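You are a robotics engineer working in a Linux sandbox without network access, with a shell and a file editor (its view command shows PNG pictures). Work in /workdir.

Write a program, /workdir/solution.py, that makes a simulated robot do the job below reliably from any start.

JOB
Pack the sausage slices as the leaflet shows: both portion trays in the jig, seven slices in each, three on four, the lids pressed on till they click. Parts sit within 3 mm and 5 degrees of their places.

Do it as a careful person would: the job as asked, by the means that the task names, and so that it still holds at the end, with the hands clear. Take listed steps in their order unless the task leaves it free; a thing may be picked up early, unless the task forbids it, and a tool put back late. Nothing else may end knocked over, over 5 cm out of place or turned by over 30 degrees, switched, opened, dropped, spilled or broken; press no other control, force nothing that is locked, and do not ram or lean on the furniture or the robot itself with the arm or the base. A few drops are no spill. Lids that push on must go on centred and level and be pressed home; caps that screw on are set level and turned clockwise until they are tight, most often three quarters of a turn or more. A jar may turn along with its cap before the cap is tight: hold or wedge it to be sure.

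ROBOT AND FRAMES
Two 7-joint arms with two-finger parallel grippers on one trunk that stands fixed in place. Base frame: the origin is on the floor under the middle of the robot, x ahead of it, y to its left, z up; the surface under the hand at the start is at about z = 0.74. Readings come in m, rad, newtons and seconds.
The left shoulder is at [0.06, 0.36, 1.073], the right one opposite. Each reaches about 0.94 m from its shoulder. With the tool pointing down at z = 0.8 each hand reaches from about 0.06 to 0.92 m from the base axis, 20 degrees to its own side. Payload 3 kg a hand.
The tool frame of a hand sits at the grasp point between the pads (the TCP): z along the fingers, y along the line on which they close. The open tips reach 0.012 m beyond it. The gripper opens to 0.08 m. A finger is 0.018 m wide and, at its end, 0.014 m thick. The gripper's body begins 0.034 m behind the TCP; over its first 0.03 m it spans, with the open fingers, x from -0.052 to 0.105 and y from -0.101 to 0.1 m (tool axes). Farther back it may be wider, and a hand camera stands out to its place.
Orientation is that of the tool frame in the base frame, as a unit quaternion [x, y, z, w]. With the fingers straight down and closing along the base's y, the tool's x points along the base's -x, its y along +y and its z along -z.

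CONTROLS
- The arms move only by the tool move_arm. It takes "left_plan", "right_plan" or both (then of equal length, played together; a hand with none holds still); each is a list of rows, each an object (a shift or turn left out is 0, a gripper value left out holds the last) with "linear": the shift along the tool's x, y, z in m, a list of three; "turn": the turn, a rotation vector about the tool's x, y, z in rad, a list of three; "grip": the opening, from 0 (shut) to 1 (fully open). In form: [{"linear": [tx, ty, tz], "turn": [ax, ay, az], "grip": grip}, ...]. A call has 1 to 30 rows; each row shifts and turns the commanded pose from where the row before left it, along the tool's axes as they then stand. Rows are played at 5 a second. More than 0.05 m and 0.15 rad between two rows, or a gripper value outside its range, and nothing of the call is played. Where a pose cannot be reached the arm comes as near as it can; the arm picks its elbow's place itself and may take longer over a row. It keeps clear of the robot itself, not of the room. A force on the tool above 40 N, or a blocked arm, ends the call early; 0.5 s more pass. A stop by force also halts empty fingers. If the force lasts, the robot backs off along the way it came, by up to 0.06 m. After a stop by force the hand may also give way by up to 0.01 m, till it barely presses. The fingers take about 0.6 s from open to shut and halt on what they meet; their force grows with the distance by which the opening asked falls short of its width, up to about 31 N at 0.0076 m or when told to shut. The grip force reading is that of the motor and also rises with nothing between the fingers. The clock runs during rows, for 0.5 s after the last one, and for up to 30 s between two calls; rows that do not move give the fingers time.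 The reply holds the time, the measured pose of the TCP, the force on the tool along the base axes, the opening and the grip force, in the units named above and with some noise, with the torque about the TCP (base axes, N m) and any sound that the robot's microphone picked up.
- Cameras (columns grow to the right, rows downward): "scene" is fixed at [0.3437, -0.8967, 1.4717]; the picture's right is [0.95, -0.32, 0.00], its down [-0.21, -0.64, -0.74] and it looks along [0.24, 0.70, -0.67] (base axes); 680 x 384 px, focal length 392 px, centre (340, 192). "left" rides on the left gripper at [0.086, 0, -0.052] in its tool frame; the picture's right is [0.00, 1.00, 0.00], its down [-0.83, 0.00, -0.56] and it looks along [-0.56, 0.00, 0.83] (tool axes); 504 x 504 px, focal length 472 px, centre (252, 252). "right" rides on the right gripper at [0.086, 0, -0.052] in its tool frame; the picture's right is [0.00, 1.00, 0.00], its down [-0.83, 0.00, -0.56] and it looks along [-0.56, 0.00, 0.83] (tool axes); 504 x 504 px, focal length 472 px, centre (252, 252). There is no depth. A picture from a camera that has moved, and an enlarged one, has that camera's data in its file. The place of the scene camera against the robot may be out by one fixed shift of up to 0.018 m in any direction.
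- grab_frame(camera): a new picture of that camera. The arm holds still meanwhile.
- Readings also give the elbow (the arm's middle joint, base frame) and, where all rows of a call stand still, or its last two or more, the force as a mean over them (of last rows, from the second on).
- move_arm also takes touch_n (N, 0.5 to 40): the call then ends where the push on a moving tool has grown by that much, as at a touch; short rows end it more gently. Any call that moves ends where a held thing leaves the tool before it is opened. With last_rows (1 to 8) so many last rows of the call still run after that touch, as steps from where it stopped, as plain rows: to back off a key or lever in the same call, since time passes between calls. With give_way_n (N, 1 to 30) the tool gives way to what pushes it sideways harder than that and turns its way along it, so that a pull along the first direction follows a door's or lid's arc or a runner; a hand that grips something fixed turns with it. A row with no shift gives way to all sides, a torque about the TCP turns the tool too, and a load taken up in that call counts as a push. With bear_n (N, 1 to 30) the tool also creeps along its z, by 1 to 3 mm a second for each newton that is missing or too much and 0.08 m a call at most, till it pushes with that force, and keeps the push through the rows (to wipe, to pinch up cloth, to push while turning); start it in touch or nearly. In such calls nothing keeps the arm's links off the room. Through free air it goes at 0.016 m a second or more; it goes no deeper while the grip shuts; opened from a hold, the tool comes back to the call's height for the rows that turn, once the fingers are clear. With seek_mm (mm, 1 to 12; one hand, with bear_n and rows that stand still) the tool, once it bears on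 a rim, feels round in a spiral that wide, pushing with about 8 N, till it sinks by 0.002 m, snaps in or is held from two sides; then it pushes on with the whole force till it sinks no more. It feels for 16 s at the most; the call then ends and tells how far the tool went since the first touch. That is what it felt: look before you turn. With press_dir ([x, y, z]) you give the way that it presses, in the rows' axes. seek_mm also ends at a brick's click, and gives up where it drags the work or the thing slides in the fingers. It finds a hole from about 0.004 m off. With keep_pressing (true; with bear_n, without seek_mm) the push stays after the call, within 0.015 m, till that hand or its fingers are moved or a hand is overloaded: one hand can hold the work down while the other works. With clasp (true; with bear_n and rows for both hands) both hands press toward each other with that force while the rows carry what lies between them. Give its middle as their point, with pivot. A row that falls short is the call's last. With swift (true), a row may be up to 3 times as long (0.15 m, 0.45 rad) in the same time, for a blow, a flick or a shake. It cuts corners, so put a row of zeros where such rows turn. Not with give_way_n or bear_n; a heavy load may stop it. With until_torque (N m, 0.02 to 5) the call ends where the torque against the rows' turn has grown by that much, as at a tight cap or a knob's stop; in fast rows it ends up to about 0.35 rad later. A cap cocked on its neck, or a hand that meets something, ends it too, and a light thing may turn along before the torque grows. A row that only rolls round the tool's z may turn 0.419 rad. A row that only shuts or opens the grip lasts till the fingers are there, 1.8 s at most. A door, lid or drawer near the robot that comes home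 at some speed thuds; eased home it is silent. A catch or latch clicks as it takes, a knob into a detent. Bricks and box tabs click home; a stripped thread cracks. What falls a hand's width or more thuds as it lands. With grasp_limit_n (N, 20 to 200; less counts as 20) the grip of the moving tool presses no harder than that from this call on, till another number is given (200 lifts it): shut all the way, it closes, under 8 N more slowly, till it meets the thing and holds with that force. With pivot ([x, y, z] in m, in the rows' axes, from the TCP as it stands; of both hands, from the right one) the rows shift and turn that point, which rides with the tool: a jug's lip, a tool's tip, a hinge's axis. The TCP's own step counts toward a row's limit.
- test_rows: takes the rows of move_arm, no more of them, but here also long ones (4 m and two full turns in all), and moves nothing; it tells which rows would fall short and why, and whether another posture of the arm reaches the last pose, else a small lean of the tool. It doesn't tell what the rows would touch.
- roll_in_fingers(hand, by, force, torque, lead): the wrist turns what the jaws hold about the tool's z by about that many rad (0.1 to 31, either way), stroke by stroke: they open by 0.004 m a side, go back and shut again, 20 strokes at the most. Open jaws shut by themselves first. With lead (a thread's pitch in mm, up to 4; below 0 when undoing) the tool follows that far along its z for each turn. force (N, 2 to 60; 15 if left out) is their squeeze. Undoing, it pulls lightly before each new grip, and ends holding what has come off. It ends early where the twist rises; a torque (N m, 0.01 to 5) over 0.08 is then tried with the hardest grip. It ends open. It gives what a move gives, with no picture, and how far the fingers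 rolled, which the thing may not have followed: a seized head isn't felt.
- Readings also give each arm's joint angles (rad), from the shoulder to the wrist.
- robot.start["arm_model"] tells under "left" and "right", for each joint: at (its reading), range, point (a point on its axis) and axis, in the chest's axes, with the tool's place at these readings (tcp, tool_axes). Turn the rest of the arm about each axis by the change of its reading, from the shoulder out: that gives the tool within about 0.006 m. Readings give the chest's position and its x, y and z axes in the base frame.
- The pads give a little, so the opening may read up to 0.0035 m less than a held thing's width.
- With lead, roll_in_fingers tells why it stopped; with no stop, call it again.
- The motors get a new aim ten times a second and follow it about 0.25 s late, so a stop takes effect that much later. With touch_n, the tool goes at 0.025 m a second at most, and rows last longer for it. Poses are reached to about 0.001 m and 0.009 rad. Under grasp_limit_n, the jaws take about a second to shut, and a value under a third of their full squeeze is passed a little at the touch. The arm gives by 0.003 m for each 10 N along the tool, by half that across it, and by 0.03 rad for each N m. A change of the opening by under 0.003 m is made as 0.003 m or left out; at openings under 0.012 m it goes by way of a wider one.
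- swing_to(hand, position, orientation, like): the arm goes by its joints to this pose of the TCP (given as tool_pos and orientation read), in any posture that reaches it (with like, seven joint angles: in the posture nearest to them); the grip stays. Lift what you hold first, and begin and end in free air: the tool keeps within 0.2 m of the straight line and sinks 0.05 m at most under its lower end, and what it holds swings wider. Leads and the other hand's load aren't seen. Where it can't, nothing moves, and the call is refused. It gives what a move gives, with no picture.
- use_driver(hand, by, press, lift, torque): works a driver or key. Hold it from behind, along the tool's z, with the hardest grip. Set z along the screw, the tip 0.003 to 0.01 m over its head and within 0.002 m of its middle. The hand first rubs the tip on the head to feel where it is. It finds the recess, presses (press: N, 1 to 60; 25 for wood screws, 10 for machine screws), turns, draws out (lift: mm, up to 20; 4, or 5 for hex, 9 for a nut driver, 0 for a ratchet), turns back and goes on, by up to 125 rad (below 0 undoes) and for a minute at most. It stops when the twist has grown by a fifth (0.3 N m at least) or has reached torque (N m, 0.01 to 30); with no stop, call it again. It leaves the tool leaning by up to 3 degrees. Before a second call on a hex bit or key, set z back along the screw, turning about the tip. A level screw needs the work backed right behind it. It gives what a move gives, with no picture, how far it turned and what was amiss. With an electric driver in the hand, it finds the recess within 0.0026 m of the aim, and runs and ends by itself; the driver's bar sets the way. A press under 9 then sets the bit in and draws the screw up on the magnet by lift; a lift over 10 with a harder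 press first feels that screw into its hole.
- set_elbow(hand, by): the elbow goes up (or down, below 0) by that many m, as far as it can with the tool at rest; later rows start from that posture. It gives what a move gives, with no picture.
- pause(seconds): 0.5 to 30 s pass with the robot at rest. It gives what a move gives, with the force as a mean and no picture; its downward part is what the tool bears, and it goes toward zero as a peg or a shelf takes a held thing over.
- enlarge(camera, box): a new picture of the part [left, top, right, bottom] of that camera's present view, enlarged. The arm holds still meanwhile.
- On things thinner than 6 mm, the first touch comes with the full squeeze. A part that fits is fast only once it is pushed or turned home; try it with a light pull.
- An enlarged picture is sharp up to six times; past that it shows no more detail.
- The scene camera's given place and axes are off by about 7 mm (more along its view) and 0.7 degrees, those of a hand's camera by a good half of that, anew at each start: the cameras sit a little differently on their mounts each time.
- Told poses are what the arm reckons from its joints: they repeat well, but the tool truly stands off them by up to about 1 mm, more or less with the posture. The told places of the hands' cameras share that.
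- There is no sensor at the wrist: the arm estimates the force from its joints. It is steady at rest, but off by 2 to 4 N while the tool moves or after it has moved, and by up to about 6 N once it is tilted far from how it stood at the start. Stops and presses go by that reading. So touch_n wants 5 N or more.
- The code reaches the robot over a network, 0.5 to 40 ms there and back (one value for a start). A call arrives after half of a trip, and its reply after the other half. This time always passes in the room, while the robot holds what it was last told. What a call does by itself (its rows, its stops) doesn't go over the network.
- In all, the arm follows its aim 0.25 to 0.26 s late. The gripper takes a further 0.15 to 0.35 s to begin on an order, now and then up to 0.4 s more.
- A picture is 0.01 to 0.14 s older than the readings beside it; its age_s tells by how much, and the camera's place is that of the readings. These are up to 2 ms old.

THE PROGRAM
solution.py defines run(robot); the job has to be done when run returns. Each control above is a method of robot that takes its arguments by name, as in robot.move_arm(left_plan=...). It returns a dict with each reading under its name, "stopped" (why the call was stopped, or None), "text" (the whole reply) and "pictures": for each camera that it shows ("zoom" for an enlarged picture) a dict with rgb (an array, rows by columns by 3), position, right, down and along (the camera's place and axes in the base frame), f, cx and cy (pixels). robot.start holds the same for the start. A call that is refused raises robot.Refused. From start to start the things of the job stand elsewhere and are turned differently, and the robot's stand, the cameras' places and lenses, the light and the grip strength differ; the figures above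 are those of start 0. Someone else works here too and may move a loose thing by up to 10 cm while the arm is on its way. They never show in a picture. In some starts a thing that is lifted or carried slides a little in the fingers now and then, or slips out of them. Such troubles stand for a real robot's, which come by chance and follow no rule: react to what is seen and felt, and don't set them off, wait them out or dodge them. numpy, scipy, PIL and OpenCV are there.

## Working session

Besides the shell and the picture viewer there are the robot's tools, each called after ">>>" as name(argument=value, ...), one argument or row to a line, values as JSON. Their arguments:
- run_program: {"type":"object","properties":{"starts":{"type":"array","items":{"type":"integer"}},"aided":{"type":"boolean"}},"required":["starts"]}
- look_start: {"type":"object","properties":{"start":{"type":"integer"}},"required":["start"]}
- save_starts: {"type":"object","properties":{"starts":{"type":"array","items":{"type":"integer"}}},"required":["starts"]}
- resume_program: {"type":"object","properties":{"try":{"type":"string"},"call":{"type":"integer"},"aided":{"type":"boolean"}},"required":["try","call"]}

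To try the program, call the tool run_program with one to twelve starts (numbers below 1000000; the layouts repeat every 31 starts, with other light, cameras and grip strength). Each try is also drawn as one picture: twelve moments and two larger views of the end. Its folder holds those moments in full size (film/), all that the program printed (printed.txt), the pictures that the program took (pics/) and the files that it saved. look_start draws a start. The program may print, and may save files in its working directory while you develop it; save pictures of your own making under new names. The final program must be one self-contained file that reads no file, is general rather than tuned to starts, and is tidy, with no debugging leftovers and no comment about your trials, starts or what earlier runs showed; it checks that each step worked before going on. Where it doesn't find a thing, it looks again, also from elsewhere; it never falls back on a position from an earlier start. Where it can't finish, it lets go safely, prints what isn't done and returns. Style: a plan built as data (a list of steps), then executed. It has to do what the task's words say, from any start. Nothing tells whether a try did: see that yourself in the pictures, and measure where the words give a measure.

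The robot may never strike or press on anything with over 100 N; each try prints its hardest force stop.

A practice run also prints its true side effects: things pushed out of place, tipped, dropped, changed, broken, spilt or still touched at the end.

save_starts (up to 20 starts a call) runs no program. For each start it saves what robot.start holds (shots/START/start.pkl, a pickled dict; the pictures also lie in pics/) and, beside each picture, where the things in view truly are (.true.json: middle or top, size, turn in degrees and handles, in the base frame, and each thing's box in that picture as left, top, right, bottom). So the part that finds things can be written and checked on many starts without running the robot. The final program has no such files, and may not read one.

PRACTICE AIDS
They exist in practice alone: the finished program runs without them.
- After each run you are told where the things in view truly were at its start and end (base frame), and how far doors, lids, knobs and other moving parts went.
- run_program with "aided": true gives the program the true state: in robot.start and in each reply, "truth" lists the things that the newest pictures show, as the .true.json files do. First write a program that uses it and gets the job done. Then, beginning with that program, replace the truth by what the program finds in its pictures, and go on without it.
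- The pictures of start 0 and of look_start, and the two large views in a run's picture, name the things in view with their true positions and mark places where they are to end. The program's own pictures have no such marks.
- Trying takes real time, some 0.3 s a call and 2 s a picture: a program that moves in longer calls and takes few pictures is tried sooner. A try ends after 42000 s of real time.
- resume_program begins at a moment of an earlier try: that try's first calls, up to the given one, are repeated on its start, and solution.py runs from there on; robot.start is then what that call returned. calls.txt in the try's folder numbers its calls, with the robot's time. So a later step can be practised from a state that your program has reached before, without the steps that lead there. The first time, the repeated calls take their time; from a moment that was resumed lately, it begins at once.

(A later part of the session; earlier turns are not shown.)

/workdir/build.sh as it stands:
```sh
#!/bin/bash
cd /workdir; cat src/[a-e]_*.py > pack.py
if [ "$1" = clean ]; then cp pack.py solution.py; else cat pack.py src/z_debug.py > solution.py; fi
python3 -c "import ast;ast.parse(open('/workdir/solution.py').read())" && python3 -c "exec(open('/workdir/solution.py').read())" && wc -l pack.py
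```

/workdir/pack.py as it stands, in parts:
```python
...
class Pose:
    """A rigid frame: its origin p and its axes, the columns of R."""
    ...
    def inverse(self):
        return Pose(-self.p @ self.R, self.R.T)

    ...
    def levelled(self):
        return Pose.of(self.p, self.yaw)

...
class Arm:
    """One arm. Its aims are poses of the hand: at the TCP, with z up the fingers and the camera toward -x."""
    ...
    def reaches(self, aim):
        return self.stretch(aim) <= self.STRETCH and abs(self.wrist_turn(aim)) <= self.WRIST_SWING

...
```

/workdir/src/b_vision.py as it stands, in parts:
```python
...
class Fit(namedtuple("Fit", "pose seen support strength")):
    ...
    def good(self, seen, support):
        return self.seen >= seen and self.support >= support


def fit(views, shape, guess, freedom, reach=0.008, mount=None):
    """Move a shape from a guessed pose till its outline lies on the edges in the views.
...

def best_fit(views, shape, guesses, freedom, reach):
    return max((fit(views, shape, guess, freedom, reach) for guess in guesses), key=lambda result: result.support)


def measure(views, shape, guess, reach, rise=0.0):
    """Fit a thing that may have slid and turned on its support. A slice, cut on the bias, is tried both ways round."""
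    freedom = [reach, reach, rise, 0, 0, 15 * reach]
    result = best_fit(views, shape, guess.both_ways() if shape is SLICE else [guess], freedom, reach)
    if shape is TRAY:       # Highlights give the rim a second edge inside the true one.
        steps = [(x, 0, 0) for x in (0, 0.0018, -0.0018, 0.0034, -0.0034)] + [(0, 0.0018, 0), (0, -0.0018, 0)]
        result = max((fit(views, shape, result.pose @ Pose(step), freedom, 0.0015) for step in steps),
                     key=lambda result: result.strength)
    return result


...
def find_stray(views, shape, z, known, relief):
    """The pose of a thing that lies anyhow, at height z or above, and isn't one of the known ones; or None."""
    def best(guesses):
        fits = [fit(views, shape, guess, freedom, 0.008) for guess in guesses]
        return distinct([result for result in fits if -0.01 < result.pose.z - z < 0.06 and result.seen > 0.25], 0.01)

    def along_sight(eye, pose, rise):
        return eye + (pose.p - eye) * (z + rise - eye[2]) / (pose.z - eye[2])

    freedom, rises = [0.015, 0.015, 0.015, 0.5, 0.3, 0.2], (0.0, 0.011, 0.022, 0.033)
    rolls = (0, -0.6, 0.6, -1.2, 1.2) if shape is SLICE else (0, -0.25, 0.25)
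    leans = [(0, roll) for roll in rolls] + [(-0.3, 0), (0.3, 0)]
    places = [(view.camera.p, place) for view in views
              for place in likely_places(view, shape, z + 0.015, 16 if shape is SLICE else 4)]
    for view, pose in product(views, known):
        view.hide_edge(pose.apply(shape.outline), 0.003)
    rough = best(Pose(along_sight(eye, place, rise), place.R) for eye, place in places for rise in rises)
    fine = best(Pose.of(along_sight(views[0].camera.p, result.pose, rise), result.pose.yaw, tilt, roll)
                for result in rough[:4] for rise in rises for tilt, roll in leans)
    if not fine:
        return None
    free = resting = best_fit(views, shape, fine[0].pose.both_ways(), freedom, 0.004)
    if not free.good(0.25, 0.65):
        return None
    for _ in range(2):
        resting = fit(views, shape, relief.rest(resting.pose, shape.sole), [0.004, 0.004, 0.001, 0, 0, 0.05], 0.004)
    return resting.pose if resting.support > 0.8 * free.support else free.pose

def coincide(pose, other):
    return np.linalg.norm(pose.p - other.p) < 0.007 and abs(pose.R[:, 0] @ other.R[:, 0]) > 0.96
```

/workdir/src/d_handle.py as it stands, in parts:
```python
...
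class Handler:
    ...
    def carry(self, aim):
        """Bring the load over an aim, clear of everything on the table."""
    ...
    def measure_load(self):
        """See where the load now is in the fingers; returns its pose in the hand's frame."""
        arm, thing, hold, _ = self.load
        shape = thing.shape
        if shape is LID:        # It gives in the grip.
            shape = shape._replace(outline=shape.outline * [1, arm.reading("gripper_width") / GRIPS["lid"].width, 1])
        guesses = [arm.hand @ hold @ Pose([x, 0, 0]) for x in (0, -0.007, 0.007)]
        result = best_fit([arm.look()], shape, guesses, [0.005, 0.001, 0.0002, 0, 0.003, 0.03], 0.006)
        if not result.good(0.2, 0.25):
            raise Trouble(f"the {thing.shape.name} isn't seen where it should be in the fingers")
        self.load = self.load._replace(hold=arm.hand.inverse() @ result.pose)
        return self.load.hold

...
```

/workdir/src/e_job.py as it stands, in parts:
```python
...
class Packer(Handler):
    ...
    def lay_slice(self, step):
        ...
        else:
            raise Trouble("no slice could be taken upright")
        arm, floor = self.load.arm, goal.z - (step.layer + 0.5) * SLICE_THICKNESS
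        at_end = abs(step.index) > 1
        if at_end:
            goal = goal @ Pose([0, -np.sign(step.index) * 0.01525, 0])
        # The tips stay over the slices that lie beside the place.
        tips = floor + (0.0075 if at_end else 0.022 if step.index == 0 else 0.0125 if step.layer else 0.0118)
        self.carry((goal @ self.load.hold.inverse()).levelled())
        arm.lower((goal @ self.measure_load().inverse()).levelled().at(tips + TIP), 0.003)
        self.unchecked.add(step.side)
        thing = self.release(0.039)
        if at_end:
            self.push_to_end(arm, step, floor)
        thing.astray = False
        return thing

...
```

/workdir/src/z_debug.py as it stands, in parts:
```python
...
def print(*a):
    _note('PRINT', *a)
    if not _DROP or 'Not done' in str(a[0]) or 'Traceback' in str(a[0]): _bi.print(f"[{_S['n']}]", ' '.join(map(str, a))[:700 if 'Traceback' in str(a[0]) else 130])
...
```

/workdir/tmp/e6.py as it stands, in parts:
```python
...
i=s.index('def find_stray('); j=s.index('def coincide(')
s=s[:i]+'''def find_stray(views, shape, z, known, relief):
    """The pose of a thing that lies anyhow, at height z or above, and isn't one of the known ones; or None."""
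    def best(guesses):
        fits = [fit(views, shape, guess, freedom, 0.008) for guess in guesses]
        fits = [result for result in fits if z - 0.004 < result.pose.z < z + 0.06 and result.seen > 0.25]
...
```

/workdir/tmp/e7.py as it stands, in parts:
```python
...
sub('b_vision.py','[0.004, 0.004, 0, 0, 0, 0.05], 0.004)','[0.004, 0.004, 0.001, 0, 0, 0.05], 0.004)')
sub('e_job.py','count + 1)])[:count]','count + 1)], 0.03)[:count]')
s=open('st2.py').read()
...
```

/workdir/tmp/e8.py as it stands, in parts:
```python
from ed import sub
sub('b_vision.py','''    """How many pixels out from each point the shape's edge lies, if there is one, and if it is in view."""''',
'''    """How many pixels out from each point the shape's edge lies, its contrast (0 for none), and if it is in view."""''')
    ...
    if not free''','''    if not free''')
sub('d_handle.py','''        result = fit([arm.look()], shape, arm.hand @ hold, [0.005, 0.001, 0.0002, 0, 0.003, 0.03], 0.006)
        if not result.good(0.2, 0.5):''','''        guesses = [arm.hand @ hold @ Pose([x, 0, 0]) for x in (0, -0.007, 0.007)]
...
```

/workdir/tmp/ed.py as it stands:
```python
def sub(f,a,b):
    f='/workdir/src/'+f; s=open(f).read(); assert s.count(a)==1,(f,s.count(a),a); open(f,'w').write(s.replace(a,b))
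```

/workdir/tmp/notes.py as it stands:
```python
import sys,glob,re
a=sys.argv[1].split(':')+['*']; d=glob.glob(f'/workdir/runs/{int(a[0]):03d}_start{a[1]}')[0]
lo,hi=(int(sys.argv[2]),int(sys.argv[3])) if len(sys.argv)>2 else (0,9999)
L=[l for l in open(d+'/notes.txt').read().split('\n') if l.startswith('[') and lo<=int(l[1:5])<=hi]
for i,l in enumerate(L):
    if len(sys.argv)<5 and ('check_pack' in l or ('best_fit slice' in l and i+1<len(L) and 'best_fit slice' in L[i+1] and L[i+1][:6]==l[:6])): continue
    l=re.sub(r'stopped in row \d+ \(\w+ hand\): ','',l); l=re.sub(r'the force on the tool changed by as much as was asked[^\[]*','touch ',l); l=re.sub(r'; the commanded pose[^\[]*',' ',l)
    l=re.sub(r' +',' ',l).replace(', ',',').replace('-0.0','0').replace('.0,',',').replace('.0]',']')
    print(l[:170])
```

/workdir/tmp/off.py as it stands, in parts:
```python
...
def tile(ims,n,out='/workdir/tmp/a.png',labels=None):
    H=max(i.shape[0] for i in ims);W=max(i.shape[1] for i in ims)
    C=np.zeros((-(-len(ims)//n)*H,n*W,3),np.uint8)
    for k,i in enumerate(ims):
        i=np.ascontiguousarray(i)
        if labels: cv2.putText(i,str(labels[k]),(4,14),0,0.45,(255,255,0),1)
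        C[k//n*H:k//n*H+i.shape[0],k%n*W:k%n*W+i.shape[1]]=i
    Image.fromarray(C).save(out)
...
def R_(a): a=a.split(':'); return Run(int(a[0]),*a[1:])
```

```bash
cd /workdir/tmp && cat > e9.py <<'EOF'
from ed import sub
sub('b_vision.py','''def best_fit(views, shape, guesses, freedom, reach):
    return max((fit(views, shape, guess, freedom, reach) for guess in guesses), key=lambda result: result.support)
''','''def best_fit(views, shape, guesses, freedom, reach, by="support"):
    return max((fit(views, shape, guess, freedom, reach) for guess in guesses), key=lambda result: getattr(result, by))
''')
sub('b_vision.py','''        result = max((fit(views, shape, result.pose @ Pose(step), freedom, 0.0015) for step in steps),
                     key=lambda result: result.strength)
''','''        result = best_fit(views, shape, [result.pose @ Pose(step) for step in steps], freedom, 0.0015, "strength")
''')
sub('b_vision.py','''else free.pose

def coincide''','''else free.pose


def coincide''')
sub('d_handle.py','''0, 0.003, 0.03], 0.006)
        if not result.good(0.2, 0.25):''','''0, 0.003, 0.03], 0.006, "strength")
        if not result.good(0.2, 0.3):''')
sub('e_job.py','''        self.carry((goal @ self.load.hold.inverse()).levelled())
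''','''        over = (goal @ self.load.hold.inverse()).levelled()
        aside = over @ Pose([-0.065, 0, 0])     # From here the slice's end isn't seen against other slices.
        self.carry(aside if step.layer and arm.reaches(aside) else over)
''')
EOF
python3 e9.py && cd .. && ./build.sh
```

```text
1245 pack.py
```

>>> run_program(
  starts=[5,6],
  aided=true,
)

```text
start 5: the program ran to its end; ended at 534 s after 293 calls; force stops 0; side effects: none; picture: runs/021_start5/film.png
truly, at the start (base frame, m): portion tray middle [0.564, 0.244, 0.756], turned -50.0 degrees; frozen sausage slice middle [0.822, 0.386, 0.749], turned -2.0 degrees; frozen sausage slice middle [0.816, 0.325, 0.749], turned 176.0 degrees; frozen sausage slice middle [0.824, 0.264, 0.749], turned 3.0 degrees; frozen sausage slice middle [0.823, 0.203, 0.749], turned -178.0 degrees; frozen sausage slice middle [0.821, 0.142, 0.749], turned 4.0 degrees; frozen sausage slice middle [0.825, 0.081, 0.749], turned 176.0 degrees; frozen sausage slice middle [0.825, 0.02, 0.749], turned -4.0 degrees; portion tray middle [0.581, -0.31, 0.756], turned 6.0 degrees; frozen sausage slice middle [0.821, -0.078, 0.749], turned 4.0 degrees; frozen sausage slice middle [0.817, -0.139, 0.749], turned -176.0 degrees; frozen sausage slice middle [0.818, -0.2, 0.749], turned -1.0 degrees; frozen sausage slice middle [0.826, -0.261, 0.749], turned 179.0 degrees; frozen sausage slice middle [0.821, -0.322, 0.749], turned -4.0 degrees; frozen sausage slice middle [0.825, -0.383, 0.749], turned -180.0 degrees; frozen sausage slice middle [0.819, -0.444, 0.749], turned 2.0 degrees
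truly, at the end (base frame, m): portion tray middle [0.631, 0.047, 0.76], turned -90.0 degrees; frozen sausage slice middle [0.822, 0.386, 0.749], turned -2.0 degrees; frozen sausage slice middle [0.574, -0.104, 0.753], turned -89.0 degrees; frozen sausage slice middle [0.689, -0.104, 0.753], turned -90.0 degrees; frozen sausage slice middle [0.612, -0.104, 0.753], turned -90.0 degrees; portion tray middle [0.632, -0.104, 0.76], turned 90.0 degrees; frozen sausage slice middle [0.818, -0.2, 0.749], turned -1.0 degrees; frozen sausage slice middle [0.826, -0.261, 0.749], turned 179.0 degrees; frozen sausage slice middle [0.825, -0.383, 0.749], turned -180.0 degrees; frozen sausage slice middle [0.819, -0.444, 0.749], turned 2.0 degrees; tray lid middle [0.538, 0.454, 0.751], turned 76.0 degrees; tray lid middle [0.611, -0.516, 0.751], turned -136.0 degrees
[293] Not done: lay_slice right 0 0.5; lay_slice left 0 -1.5; lay_slice left 0 1.5; lay_slice left 0 -0.5; lay_slice left 0 0.5; lay_sli

start 6: the program ran to its end; ended at 2028 s after 1013 calls; force stops 0; side effects: none; picture: runs/021_start6/film.png
truly, at the start (base frame, m): portion tray middle [0.438, 0.068, 0.756], turned -72.0 degrees; frozen sausage slice middle [0.784, 0.302, 0.749], turned -4.0 degrees; frozen sausage slice middle [0.776, 0.241, 0.749], turned 174.0 degrees; frozen sausage slice middle [0.782, 0.18, 0.749], turned 1.0 degrees; frozen sausage slice middle [0.779, 0.119, 0.749], turned 180.0 degrees; frozen sausage slice middle [0.775, 0.058, 0.749], turned 2.0 degrees; frozen sausage slice middle [0.778, -0.003, 0.749], turned 174.0 degrees; frozen sausage slice middle [0.775, -0.064, 0.749], turned -6.0 degrees; portion tray middle [0.569, -0.353, 0.756],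 turned -88.0 degrees; frozen sausage slice middle [0.767, -0.206, 0.749], turned 3.0 degrees; frozen sausage slice middle [0.763, -0.267, 0.749], turned -177.0 degrees; frozen sausage slice middle [0.763, -0.328, 0.749], turned -1.0 degrees; frozen sausage slice middle [0.77, -0.389, 0.749], turned 179.0 degrees; frozen sausage slice middle [0.765, -0.45, 0.749], turned -4.0 degrees; frozen sausage slice middle [0.768, -0.511, 0.749], turned 180.0 degrees; frozen sausage slice middle [0.761, -0.572, 0.749], turned 2.0 degrees
truly, at the end (base frame, m): portion tray middle [0.58, -0.052, 0.76], turned -90.0 degrees; frozen sausage slice middle [0.618, -0.052, 0.764], turned -90.0 degrees; frozen sausage slice middle [0.637, -0.052, 0.753], turned -91.0 degrees; frozen sausage slice middle [0.599, -0.053, 0.753], turned -91.0 degrees; frozen sausage slice middle [0.58, -0.053, 0.764], turned -90.0 degrees; frozen sausage slice middle [0.581, -0.204, 0.764], turned -90.0 degrees; portion tray middle [0.581, -0.204, 0.76], turned -90.0 degrees; frozen sausage slice middle [0.543, -0.204, 0.764], turned -90.0 degrees; frozen sausage slice middle [0.638, -0.204, 0.753], turned -90.0 degrees; frozen sausage slice middle [0.619, -0.205, 0.764], turned -89.0 degrees; tray lid middle [0.574, -0.219, 0.786], turned -88.0 degrees; slice sheet middle [0.777, 0.119, 0.746], turned -92.0 degrees
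[1013] ling of the above exception, another exception occurred:

Traceback (most recent call last):
  File "solution.py", line 1353, in run
    try: _run(_Proxy(robot))
         ~~~~^^^^^^^^^^^^^^^
  File "solution.py", line 1231, in run
    packer.put_right()
    ~~~~~~~~~~~~~~~~^^
  File "solution.py", line 1142, in put_right
    self.rescue(thing)
    ~~~~~~~~~~~^^^^^^^
  File "solution.py", line 1303, in g
    r = f(self, *a, **k)
  File "solution.py", line 1156, in rescue
    self.locate(thing)
    ~~~~~~~~~~~^^^^^^^
  File "solution.py", line 1341, in _l
    if 'found' in str(t): raise RuntimeError('NOT FOUND')
                          ^^^^^^^^^^^^^^^^^^^^^^^^^^^^^^^
RuntimeError: NOT FOUND
```

```bash
cd /workdir/tmp; python3 notes.py 21:5 240 300 | cut -c1-150
```

```text
[ 240] left ['hardest press of base,trunk or arm so far: 39 N','stops so far: 2'] [672.4,-103.4,802.2] [-0.1,-0.1,-0.1] 0.0306
[ 241] left ['hardest press of base,trunk or arm so far: 39 N','stops so far: 2'] [672.9,-103.7,768.1] [-0.4,0.1,1.6] 0.0306
[ 242] left ['hardest press of base,trunk or arm so far: 39 N','stops so far: 2'] [672.8,-103.4,768] [0.4,-1.1,2.8] 0.0306
[ 243] left ['hardest press of base,trunk or arm so far: 39 N','stops so far: 2'] [671.8,-103.3,768.1] [1.4,0.2,3.7] 0.0306
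[ 244] left ['hardest press of base,trunk or arm so far: 39 N','stops so far: 2'] [671.8,-103.4,768.1] [1.3,0.2,3.8] 0.0306
[ 245] left ['hardest press of base,trunk or arm so far: 39 N','stops so far: 2'] [671.7,-103.4,768.2] [0.3,0,-0.9] 0.0385
[ 246] left ['hardest press of base,trunk or arm so far: 39 N','stops so far: 2'] [671.4,-103.2,784.3] [0.3,0.6,-0.2] 0.0385
[ 247] left ['hardest press of base,trunk or arm so far: 39 N','stops so far: 2'] [628.7,-104.4,784.2] [0.2,-1.2,0.1] 0.0137
[ 248] left ['hardest press of base,trunk or arm so far: 39 N','stops so far: 2'] [629.8,-105,766] [-0.7,-0.4,1.3] 0.0137
[ 249] left ['hardest press of base,trunk or arm so far: 39 N','stops so far: 2'] [648.9,-104.2,766.2] [-0.3,-0.5,1.4] 0.0137
[ 250] left ['hardest press of base,trunk or arm so far: 39 N','stops so far: 2'] [646.1,-103.5,768.4] [0,-0.5,0.9] 0.0137
[ 251] left ['hardest press of base,trunk or arm so far: 39 N','stops so far: 2'] [645.7,-104.3,815.1] [0.1,-1.5,0.8] 0.0137
[ 252] left ['hardest press of base,trunk or arm so far: 39 N','stops so far: 2'] [610.9,-136.7,889] [-0.1,-1,-0.6] 0.0799
[ 253] measure tray moved [0.8,1,0] -0.1 seen 1.00 sup 1.00 ERR [-0.4,0.6,0.4] 0.1 tilt 0/0
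[ 253] best_fit slice moved [-0.2,-1.6,0] -0.4 seen 1.00 sup 0.99 ERR [0.2,1.1,0.4] -0.3 tilt 0/0
[ 253] DRAG [689,-105,753] [0.2,1.6,0] 0.4
[ 254] left ['hardest press of base,trunk or arm so far: 39 N','stops so far: 2'] [689,-105.5,815.4] [-0.6,-1.3,1.3] 0.014
[ 255] left ['hardest press of base,trunk or arm so far: 39 N','stops so far: 2'] [688.9,-105.6,814.3] [-0.8,-1,1.2] 0.014
[ 256] left ['hardest press of base,trunk or arm so far: 39 N','stops so far: 2'] [688.7,-105.8,778.8] [0.2,0,0.2] 0.014
[ 257] left STOP touch ['hardest press of base,trunk or arm so far: 39 N','stops so far: 2'] [689.1,-105.9,770.1] [-0.7,-0.4,0.2] 0.014
[ 258] left ['hardest press of base,trunk or arm so far: 39 N','stops so far: 2'] [689,-104.7,769.9] [-0.8,-1.1,2.2] 0.014
[ 259] left ['hardest press of base,trunk or arm so far: 39 N','stops so far: 2'] [688.6,-103.4,813.8] [0.6,-1.1,-0.7] 0.014
[ 260] left ['hardest press of base,trunk or arm so far: 39 N','stops so far: 2'] [594.5,-104.4,889.9] [0.5,-0.6,-0.1] 0.0799
[ 261] measure tray moved [-0.2,0.5,0] -0.2 seen 1.00 sup 0.98 ERR [-1.4,0.1,0.4] 0.0 tilt 0/0
[ 261] best_fit slice moved [-0.1,-0.2,0] -0.4 seen 1.00 sup 0.99 ERR [-0.7,-0.1,0.4] -0.4 tilt 0/0
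[ 261] lay_slice right 0 -0.5
[ 262] left ['hardest press of base,trunk or arm so far: 39 N','stops so far: 2'] [821.1,203.1,818.7] [-0.3,-0.3,0.3] 0.0457
[ 263] measure slice moved [1.2,-0.3,0] -0.3 seen 1.00 sup 0.94 ERR [0.1,1.3,0.4] -0.4 tilt 0/0
[ 264] left ['hardest press of base,trunk or arm so far: 39 N','stops so far: 2'] [823.7,203.4,817.9] [-0.2,-0.3,0.9] 0.0457
[ 265] measure slice moved [0.3,0.1,0] 0.0 seen 1.00 sup 0.96 ERR [0.4,1.3,0.4] -0.4 tilt 0/0
[ 265] grasp left [823,204,758] [-178,0,0] open 0.046 hold [0,0,-9]
[ 266] left ['hardest press of base,trunk or arm so far: 39 N','stops so far: 2'] [823.5,203.3,757.4] [-0.3,-0.9,0.5] 0.0457
[ 267] left ['hardest press of base,trunk or arm so far: 39 N','stops so far: 2'] [823.5,203.4,757.4] [-0.3,-0.8,0.5] 0.0306
[ 268] left ['hardest press of base,trunk or arm so far: 39 N','stops so far: 2'] [823.6,203.4,757.4] [-0.3,-0.9,0.4] 0.0306
[ 268] pinch 0.0306 13.4
[ 269] left ['hardest press of base,trunk or arm so far: 39 N','stops so far: 2'] [823.9,203.2,800.1] [0.1,-0.5,0.5] 0.0306
[ 270] left ['hardest press of base,trunk or arm so far: 39 N','stops so far: 2'] [611.5,-104.3,801.6] [0.3,-1,0.3] 0.0306
[ 270] in hand
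[ 271] best_fit slice moved [-0.5,-0.3,0] 0.5 seen 0.31 sup 0.82 ERR [-1.2,3.5,3.6] 0.7 tilt 0/0
[ 272] left ['hardest press of base,trunk or arm so far: 39 N','stops so far: 2'] [611,-103.6,801.1] [0.1,-1.1,0.6] 0.0306
[ 273] left ['hardest press of base,trunk or arm so far: 39 N','stops so far: 2'] [610.7,-103.9,772] [0.1,-0.5,0.4] 0.0306
[ 274] left ['hardest press of base,trunk or arm so far: 39 N','stops so far: 2'] [610.7,-103.9,772] [0.2,-0.6,0.6] 0.0389
[ 275] left ['hardest press of base,trunk or arm so far: 39 N','stops so far: 2'] [610.5,-104.1,814.6] [-0.2,-0.9,1.3] 0.0389
[ 276] left ['hardest press of base,trunk or arm so far: 39 N','stops so far: 2'] [611.7,-136.4,889.3] [0.8,-1.5,-0.7] 0.0796
[ 277] measure tray moved [0.7,1,0] -0.1 seen 1.00 sup 1.00 ERR [-0.4,0.6,0.4] 0.1 tilt 0/0
[ 277] best_fit slice moved [-0.6,-4.3,0] -0.5 seen 1.00 sup 0.96 ERR [-0.3,0.2,0.4] -0.4 tilt 0/0
[ 277] DRAG [612,-108,753] [0.6,4.3,0] 0.5
[ 278] left ['hardest press of base,trunk or arm so far: 39 N','stops so far: 2'] [611.6,-108.7,815.1] [0.4,-0.3,1.2] 0.0137
[ 279] left ['hardest press of base,trunk or arm so far: 39 N','stops so far: 2'] [611.2,-108.6,778.2] [0,-0.4,0.3] 0.0137
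[ 280] left STOP touch ['hardest press of base,trunk or arm so far: 39 N','stops so far: 2'] [612.2,-109.1,769.9] [0.3,-0.1,1.1] 0.0137
[ 281] left ['hardest press of base,trunk or arm so far: 39 N','stops so far: 2'] [611.7,-104.8,770.2] [0.7,-1.4,2.5] 0.0137
[ 282] left ['hardest press of base,trunk or arm so far: 39 N','stops so far: 2'] [612.3,-104.6,813.9] [-0.7,-1.1,0.4] 0.0137
[ 283] left ['hardest press of base,trunk or arm so far: 39 N','stops so far: 2'] [593.3,-104.7,889.6] [-1.1,-1.2,0.3] 0.0796
[ 284] measure tray moved [-0.4,0.6,0] -0.1 seen 1.00 sup 0.98 ERR [-1.6,0.1,0.4] 0.0 tilt 0/0
[ 284] best_fit slice moved [-0.7,-0.1,0] 0.2 seen 1.00 sup 0.95 ERR [-1.5,0,0.4] 0.2 tilt 0/0
[ 284] lay_slice right 0 0.5
[ 285] left ['hardest press of base,trunk or arm so far: 39 N','stops so far: 2'] [417.7,479.3,1030.4] [-0.5,0,-0.2] 0.0796
[ 286] left ['hardest press of base,trunk or arm so far: 39 N','stops so far: 2'] [417.9,479.1,1030.3] [-0.5,-0.1,-0.2] 0.0796
[ 287] right STOP the arm was blocked (forearm on something outside) ['the right forearm leant on something,up to 64 N','hardest press of base,trunk o
[ 287] PRINT lay_slice right 0 0.5: the right arm was stopped: the arm was blocked (forearm on something outside) 
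[ 287] lay_slice right 0 0.5
[ 288] right STOP the arm was blocked (forearm on something outside) ['the right forearm leant on something,up to 47 N','hardest press of base,trunk o
[ 288] PRINT lay_slice right 0 0.5: the right arm was stopped: the arm was blocked (forearm on something outside) 
[ 288] lay_slice right 0 0.5
[ 289] right STOP the arm was blocked (forearm on something outside) ['the right forearm leant on something,up to 44 N','hardest press of base,trunk o
[ 289] PRINT lay_slice right 0 0.5: the right arm was stopped: the arm was blocked (forearm on something outside) 
[ 289] lay_slice right 0 0.5
[ 290] right STOP the arm was blocked (forearm on something outside) ['the right forearm leant on something,up to 40 N','hardest press of base,trunk o
[ 290] PRINT lay_slice right 0 0.5: the right arm was stopped: the arm was blocked (forearm on something outside) 
[ 290] lay_slice right 0 0.5
[ 291] right STOP the arm was blocked (forearm on something outside) ['the right forearm leant on something,up to 48 N','hardest press of base,trunk o
[ 291] PRINT lay_slice right 0 0.5: the right arm was stopped: the arm was blocked (forearm on something outside) 
[ 291] lay_slice right 0 0.5
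[ 292] right STOP the arm was blocked (forearm on something outside) ['the right forearm leant on something,up to 38 N','hardest press of base,trunk o
[ 292] PRINT lay_slice right 0 0.5: the right arm was stopped: the arm was blocked (forearm on something outside) 
[ 292] give_up
[ 293] right ['hardest press of base,trunk or arm so far: 43 N','stops so far: 8'] [420.4,-479.4,1030.6] [1.2,1.7,-0.8] 0.0457
[ 293] PRINT Not done: lay_slice right 0 0.5; lay_slice left 0 -1.5; lay_slice left 0 1.5; lay_slice left 0 -0.5; lay_slice left 0 0.5; lay_slice righ
[ 293] real 620 s drops 1
```

```bash
cd /workdir/tmp && python3 notes.py 21:6 0 800 | grep -E "stray|PRINT|DRAG|TEST DROP|SHIFT|real|set_lid|in hand" | grep -v "in hand" | cut -c1-130 | head -70
```

```text
[ 131] right STOP TEST DROP left the tool [613.2,-245.5,801.3] [0.9,0.2,-0.9] 0.0447
[ 131] PRINT lay_slice right 0 -1.5: the right arm was stopped: TEST DROP left the tool
[ 142] stray slice 8s [633,-296,743] [4,0,0] ERR [-0.7,-0.7,-1.7] 0.4 tilt 0/0
[ 142] DRAG [633,-296,743] [0,-20,0] 0
[ 157] stray slice 8s [633,-314,744] [4,0,0] ERR [-0.6,-0.6,-0.9] 0.3 tilt 0/0
[ 232] right STOP TEST DROP left the tool [562.4,-205.2,802.1] [1,-0.4,-0.4] 0.0444
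[ 232] PRINT lay_slice right 0 -0.5: the right arm was stopped: TEST DROP left the tool
[ 243] stray slice 9s [561,-201,753] [-89,0,0] ERR [-1.5,-1,-0.5] -0.3 tilt 0/0
[ 247] DRAG [560,-201,753] [0.8,-4,0] -0.6
[ 256] DRAG [522,-207,753] [0.7,1.6,0] -1.8
[ 283] SHIFT tray [-0.9,-1.2,0]
[ 316] DRAG [520,-54,753] [0.9,0.1,0] -3.3
[ 346] DRAG [523,-54,753] [-0.5,-0.5,0] -2.6
[ 369] left STOP TEST DROP left the tool [679.8,70.6,802.7] [-0.5,0.8,0.8] 0.0447
[ 369] PRINT lay_slice left 0 -0.5: the left arm was stopped: TEST DROP left the tool
[ 380] stray slice 9s [713,105,756] [-27,11,-6] ERR [-1.7,-0.2,-0.3] 0.5 tilt 13/11
[ 412] DRAG [561,-56,753] [0.8,1.4,0] 1.3
[ 421] SHIFT tray [-1.5,0.5,0]
[ 460] right STOP TEST DROP left the tool [577.4,-260.9,801.3] [1.6,0.3,-0.8] 0.0447
[ 460] PRINT lay_slice right 1 -1: the right arm was stopped: TEST DROP left the tool
[ 471] stray slice 8s [616,-246,775] [-60,-19,-12] ERR [0.4,-1.3,-2.3] -0.6 tilt 22/19
[ 485] SHIFT tray [0,1.7,0]
[ 501] SHIFT tray [-1.5,-0.5,0]
[ 532] SHIFT tray [0.9,-1.4,0]
[ 542] DRAG [542,-204,763] [1,-1.3,0] -1.0
[ 577] right STOP TEST DROP left the tool [579.8,-269.9,801.4] [0.5,0.4,0.4] 0.0447
[ 577] PRINT lay_slice right 1 0: the right arm was stopped: TEST DROP left the tool
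[ 588] stray slice 9s [594,-236,775] [-72,-19,6] ERR [-0.8,0.1,-0.1] 0.5 tilt 20/15
[ 607] DRAG [621,-203,763] [-1.2,-1.5,0] -0.9
[ 681] left STOP TEST DROP left the tool [774.5,157.5,802.7] [-1.2,0,-1] 0.0447
[ 681] PRINT lay_slice left 1 0: the left arm was stopped: TEST DROP left the tool
[ 692] stray slice 8s [773,113,747] [174,0,0] ERR [-3.1,0.1,-2] -0.3 tilt 0/0
[ 721] set_lid right
[ 734] right STOP TEST DROP left the tool [579.4,-205,810.3] [-0.1,-1.1,-0.6] 0.0517
[ 734] PRINT set_lid right: the right arm was stopped: TEST DROP left the tool
[ 745] stray lid 4s [575,-220,796] [2,0,0] 
[ 749] PRINT lay_slice right 1 -1: a slice isn't seen in its place
[ 757] stray slice 7s NONE
[ 765] stray slice 8s NONE
[ 773] stray slice 7s NONE
[ 781] stray slice 8s NONE
[ 789] stray slice 7s NONE
[ 797] stray slice 8s NONE
```

```bash
cd /workdir/tmp && grep -n "leant\|blocked" ../runs/0[012]*/notes.txt | cut -c1-330 | head -4; grep -l "leant\|hardest press of" ../runs/*/notes.txt; python3 - <<'EOF'
from off import *
r=R_('21:5')
first=next(n for n,(nm,k,rep) in enumerate(r.log,1) if 'hardest press' in rep.get('text',''))
for n in list(range(first-3,first+4))+[286,287,288,293]:
    nm,k,rep=r.log[n-1]
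    if nm!='move_arm': continue
    h='left' if 'left_plan' in k else 'right'
    hand=Pose(rep[h+'_tool_pos'],Rotation.from_quat(rep[h+'_orientation']).as_matrix())@Arm.TOOL
    print(n,h,len(k[h+'_plan']),np.round(hand.p,3),np.round(np.degrees([hand.yaw,hand.tilt,hand.roll])),rep[h+'_joint angles'],rep[h+'_elbow'],[l[:90] for l in rep['text'].split('\n') if not l.startswith(('time_s','left','right','chest','truth'))][:2])
EOF
ls ../runs/021_start5/film
```

```text
../runs/021_start5/notes.txt:41:[ 181]     right STOP stopped in row 11 (right hand): the arm was blocked; the commanded pose is now the measured one ['the right forearm leant on something, up to 122 N', 'stops so far: 1'] [473.3, -395.3, 999.2] [0.3, 1.3, 0.0] 0.0796
../runs/021_start5/notes.txt:42:[ 181] PRINT load_tray left: the right arm was stopped: stopped in row 11 (right hand): the arm was blocked; the commanded pose is now the measured one
../runs/021_start5/notes.txt:44:[ 182]     right STOP stopped in row 3 (right hand): the arm was blocked; the commanded pose is now the measured one ['the right forearm leant on something, up to 72 N', 'hardest press of base, trunk or arm so far: 39 N', 'stops so far: 2'] [459.5, -416.6, 1007.2] [0.1, 1.6, -0.1] 0.0796
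../runs/021_start5/notes.txt:45:[ 182] PRINT load_tray left: the right arm was stopped: stopped in row 3 (right hand): the arm was blocked; the commanded pose is now the measured one
../runs/021_start5/notes.txt
179 right 7 [ 0.668 -0.104  0.889] [-0. 32. -0.] [-0.166, 1.161, 0.953, 1.063, -0.552, 1.74, 0.651] [0.3758, -0.3449, 1.1549] []
181 right 14 [ 0.473 -0.395  0.999] [ 0.  7. -0.] [-1.972, 0.661, 1.957, 2.471, -0.653, 1.18, 0.426] [0.064, -0.5461, 1.3409] ['the right forearm leant on something, up to 122 N', 'stops so far: 1']
182 right 5 [ 0.46  -0.417  1.007] [ 1.  5. -0.] [-2.107, 0.686, 2.035, 2.515, -0.661, 1.178, 0.379] [0.0359, -0.545, 1.3411] ['the right forearm leant on something, up to 72 N', 'hardest press of base, trunk or arm so far: 39 N']
183 right 4 [ 0.42 -0.48  1.03] [ 0. -0.  0.] [-2.356, 0.902, 2.126, 2.597, -0.777, 1.246, 0.297] [-0.0469, -0.5662, 1.3029] ['hardest press of base, trunk or arm so far: 39 N', 'stops so far: 2']
184 left 11 [0.6   0.244 0.901] [-0. 31. -0.] [0.239, 0.541, -0.07, 1.716, 0.124, 1.431, 0.115] [0.2877, 0.31, 1.3019] ['hardest press of base, trunk or arm so far: 39 N', 'stops so far: 2']
286 left 1 [0.418 0.479 1.03 ] [-0. -0.  0.] [-0.005, -0.501, -0.311, 2.66, -0.182, 0.969, -0.176] [-0.023, 0.385, 1.388] ['hardest press of base, trunk or arm so far: 39 N', 'stops so far: 2']
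287 right 26 [ 0.451 -0.459  1.004] [17.  0.  0.] [-2.175, 0.853, 1.993, 2.559, -0.838, 1.187, 0.106] [-0.0011, -0.5799, 1.3062] ['the right forearm leant on something, up to 64 N', 'hardest press of base, trunk or arm so far: 39 N']
288 right 24 [ 0.446 -0.452  0.998] [18.  0.  0.] [-2.175, 0.86, 1.991, 2.587, -0.85, 1.173, 0.103] [-0.002, -0.5821, 1.3039] ['the right forearm leant on something, up to 47 N', 'hardest press of base, trunk or arm so far: 43 N']
293 right 6 [ 0.42  -0.479  1.031] [-0. -0. -0.] [-2.342, 0.913, 2.122, 2.595, -0.791, 1.26, 0.316] [-0.0461, -0.5689, 1.3001] ['hardest press of base, trunk or arm so far: 43 N', 'stops so far: 8']
00_0s.png
01_28s.png
02_53s.png
03_83s.png
04_106s.png
05_141s.png
06_191s.png
07_230s.png
08_294s.png
09_370s.png
10_437s.png
11_534s.png
```

View /workdir/runs/021_start5/film.png

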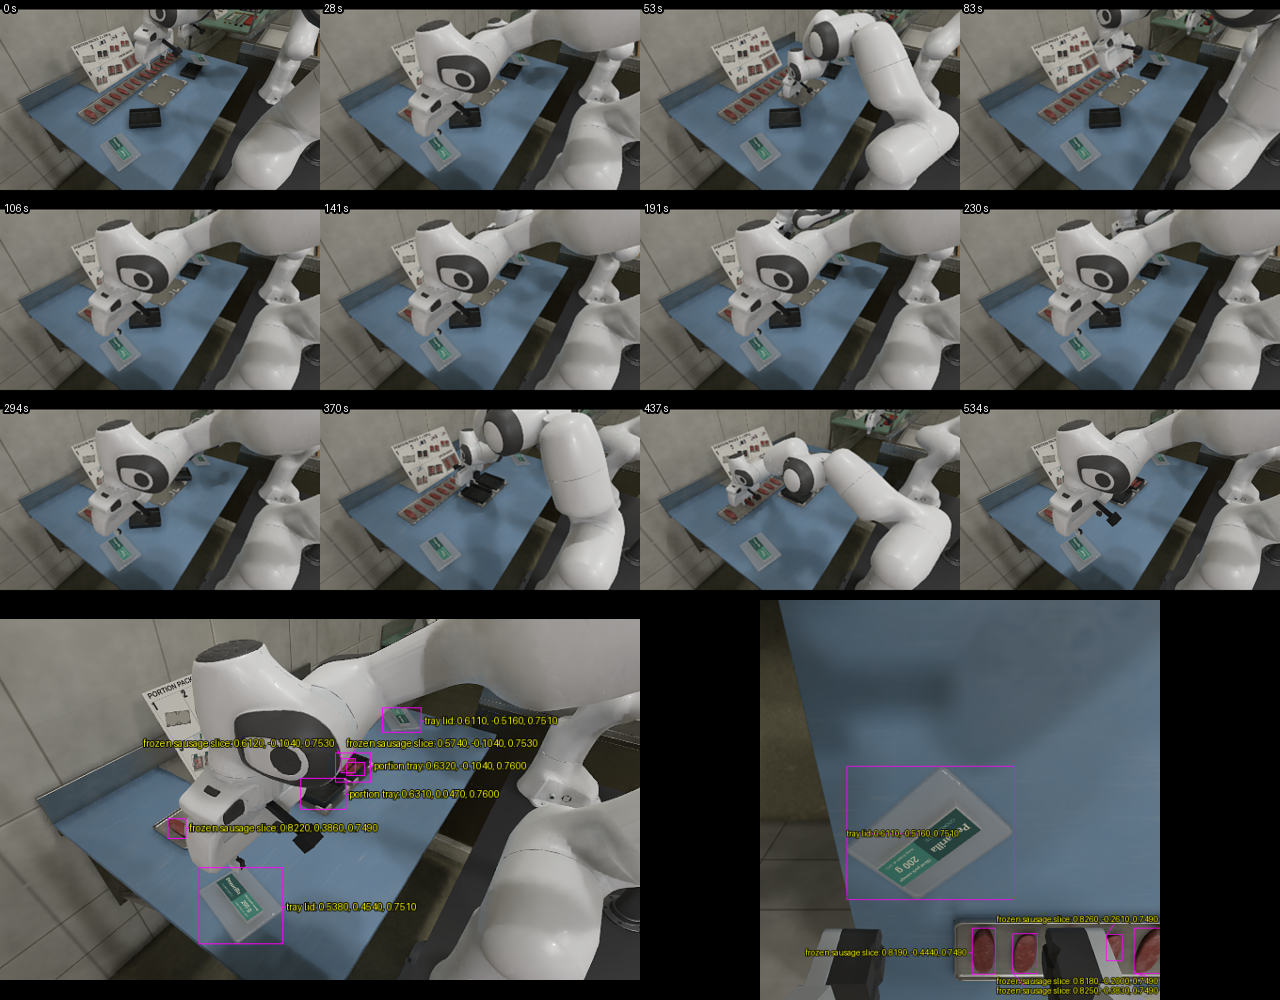

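```bash
cd /workdir/tmp && python3 - <<'EOF'
from off import *
d='/workdir/runs/021_start5'
ims=[np.array(Image.open(f).convert('RGB')) for f in (d+'/pics/000_scene.png',d+'/film/03_83s.png',d+'/film/10_437s.png',d+'/film/11_534s.png')]
print([i.shape for i in ims]); print(open(d+'/pics/000_scene.json').read()[:400])
tile([cv2.resize(i,(816,461)) for i in ims],2)
r=R_('21:5')
for n,(nm,k,rep) in enumerate(r.log,1):
    if nm=='move_arm' and 'right_plan' in k and n<183 and (n%6==0 or n>172): print(n,np.round(rep['right_tool_pos'],2),np.round(rep['right_joint angles'],2),np.round(rep['right_elbow'],2))
EOF
python3 notes.py 21:5 76 182 | grep -v "STOP touch" | cut -c1-110 | head -40
```

```text
[(384, 680, 3), (400, 640, 3), (400, 640, 3), (400, 640, 3)]
{"position": [0.1302, 0.7259, 1.4407], "right": [-0.8242, -0.5663, 0.0], "down": [-0.3724, 0.542, -0.7533], "along": [0.4267, -0.6209, -0.6576], "f": 379.1, "cx": 340.0, "cy": 192.0, "age_s": 0.11}
6 [ 0.64 -0.11  0.82] [ 0.36  0.61  0.05  1.9  -0.04  0.63  0.43] [ 0.29 -0.27  1.28]
12 [ 0.63 -0.13  0.86] [ 0.27  0.51  0.12  1.91 -0.13  0.81 -0.31] [ 0.28 -0.29  1.31]
18 [ 0.65 -0.13  0.86] [ 0.1   0.53  0.3   1.93 -0.38  0.68 -1.71] [ 0.28 -0.31  1.31]
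24 [ 0.64 -0.12  0.91] [ 0.35  0.49 -0.02  1.81  0.3   0.99  0.58] [ 0.27 -0.29  1.31]
66 [ 0.48 -0.28  1.05] [ 0.23 -0.07 -0.07  2.16  0.06  1.5   0.14] [ 0.12 -0.35  1.39]
72 [ 0.65 -0.54  1.04] [-0.05  0.32 -0.26  1.72  0.04  1.26 -0.32] [ 0.23 -0.39  1.35]
78 [ 0.66 -0.04  1.  ] [0.37 0.86 0.03 0.94 0.32 1.78 0.66] [ 0.33 -0.25  1.22]
84 [ 0.69 -0.01  0.99] [ 0.44  0.8   0.26  1.08 -0.51  1.5  -1.65] [ 0.31 -0.22  1.23]
90 [0.62 0.01 0.99] [0.52 0.73 0.06 1.16 0.02 1.64 0.87] [ 0.29 -0.22  1.25]
96 [0.57 0.06 0.99] [ 0.55  0.46  0.28  1.67 -0.56  1.14 -0.47] [ 0.23 -0.23  1.32]
138 [ 0.53 -0.32  0.82] [-0.83  0.45  0.82  2.45 -0.73  0.49  2.07] [ 0.23 -0.46  1.33]
144 [ 0.52 -0.32  0.82] [-0.54  0.33  0.56  2.49 -0.44  0.4   1.86] [ 0.23 -0.41  1.35]
168 [ 0.63 -0.16  0.83] [-0.58  0.88  0.99  1.93 -0.96  0.9   0.91] [ 0.33 -0.45  1.24]
173 [ 0.63 -0.16  0.87] [-0.63  0.81  1.05  1.96 -0.89  0.93  0.88] [ 0.31 -0.45  1.26]
174 [ 0.65 -0.1   0.87] [-0.46  0.89  1.02  1.79 -0.9   1.01  0.93] [ 0.33 -0.42  1.24]
175 [ 0.65 -0.1   0.81] [-0.4   0.96  0.92  1.78 -0.96  0.92  0.96] [ 0.35 -0.41  1.21]
176 [ 0.65 -0.1   0.78] [-0.37  1.03  0.88  1.75 -1.01  0.89  0.97] [ 0.36 -0.41  1.19]
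177 [ 0.65 -0.1   0.76] [-0.35  1.05  0.85  1.74 -1.02  0.87  0.98] [ 0.36 -0.4   1.18]
178 [ 0.65 -0.1   0.82] [-0.39  0.95  0.92  1.78 -0.94  0.92  0.95] [ 0.35 -0.41  1.22]
179 [ 0.67 -0.1   0.89] [-0.17  1.16  0.95  1.06 -0.55  1.74  0.65] [ 0.38 -0.34  1.15]
181 [ 0.47 -0.4   1.  ] [-1.97  0.66  1.96  2.47 -0.65  1.18  0.43] [ 0.06 -0.55  1.34]
182 [ 0.46 -0.42  1.01] [-2.11  0.69  2.04  2.52 -0.66  1.18  0.38] [ 0.04 -0.55  1.34]
[ 77] measure sheet moved [0.8,0.3,0] -0.3 seen 0.18 sup 0.84 
[ 77] measure sheet moved [-0.6,0.1,0] -1.0 seen 0.19 sup 0.86 
[ 77] found {'jig': 1,'tray': 1,'slice': 14,'lid': 2,'sheet': 2}
[ 77] rescue tray
[ 85] stray tray 3s NONE
[ 93] stray tray 3s NONE
[ 102] stray tray 3s NONE
[ 110] stray tray 3s NONE
[ 118] stray tray 3s NONE
[ 126] stray tray 3s [580,-311,739] [-84,0,0] ERR [-0.6,-1.2,-0.9] 0.1 tilt 0/0
[ 134] stray tray 3s [581,-310,739] [-84,0,0] ERR [-0.4,0.1,-1.3] 0.4 tilt 0/0
[ 134] load_tray right
[ 136] measure tray moved [-0.1,-0.5,0] 0 seen 1.00 sup 0.82 ERR [-0.5,-0.3,-1.3] 0.4 tilt 0/0
[ 140] measure tray moved [0.2,3.3,0] 0.0 seen 0.35 sup 0.95 ERR [-0.3,3,-1.3] 0.4 tilt 0/0
[ 140] grasp right [525,-316,765] [-84,0,0] open 0.028 hold [0,55,-26]
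[ 143] pinch 0.0029 21.9
[ 145] right STOP TEST DROP left the tool [587.4,-225.1,820] [-0.6,0.4,0.6] 0.0169
[ 145] PRINT load_tray right: the right arm was stopped: TEST DROP left the tool
[ 147] rescue tray
[ 156] stray tray 3s [612,-219,749] [-51,8,0] ERR [0.6,0.2,-0.8] -0.3 tilt 8/7
[ 156] load_tray right
[ 158] measure tray moved [-0.6,0.4,0.1] 0.0 seen 1.00 sup 0.96 ERR [0,0.6,-0.7] -0.3 tilt 8/7
[ 162] measure tray moved [1,-0.5,-0.1] 0.1 seen 0.33 sup 1.00 ERR [1,0,-0.8] -0.2 tilt 8/7
[ 162] grasp right [571,-256,775] [-51,8,0] open 0.028 hold [0,56,-26]
[ 165] pinch 0.0029 21.6
[ 180] measure tray moved [1,0.4,0] 0.1 seen 1.00 sup 0.91 ERR [0.8,0,0.4] 0.3 tilt 0/0
[ 180] load_tray left
[ 181] right STOP the arm was blocked ['the right forearm leant on something,up to 122 N','stops so far: 1'] [
[ 181] PRINT load_tray left: the right arm was stopped: the arm was blocked 
[ 181] load_tray left
[ 182] right STOP the arm was blocked ['the right forearm leant on something,up to 72 N','hardest press of bas
[ 182] PRINT load_tray left: the right arm was stopped: the arm was blocked 
[ 182] load_tray left
```

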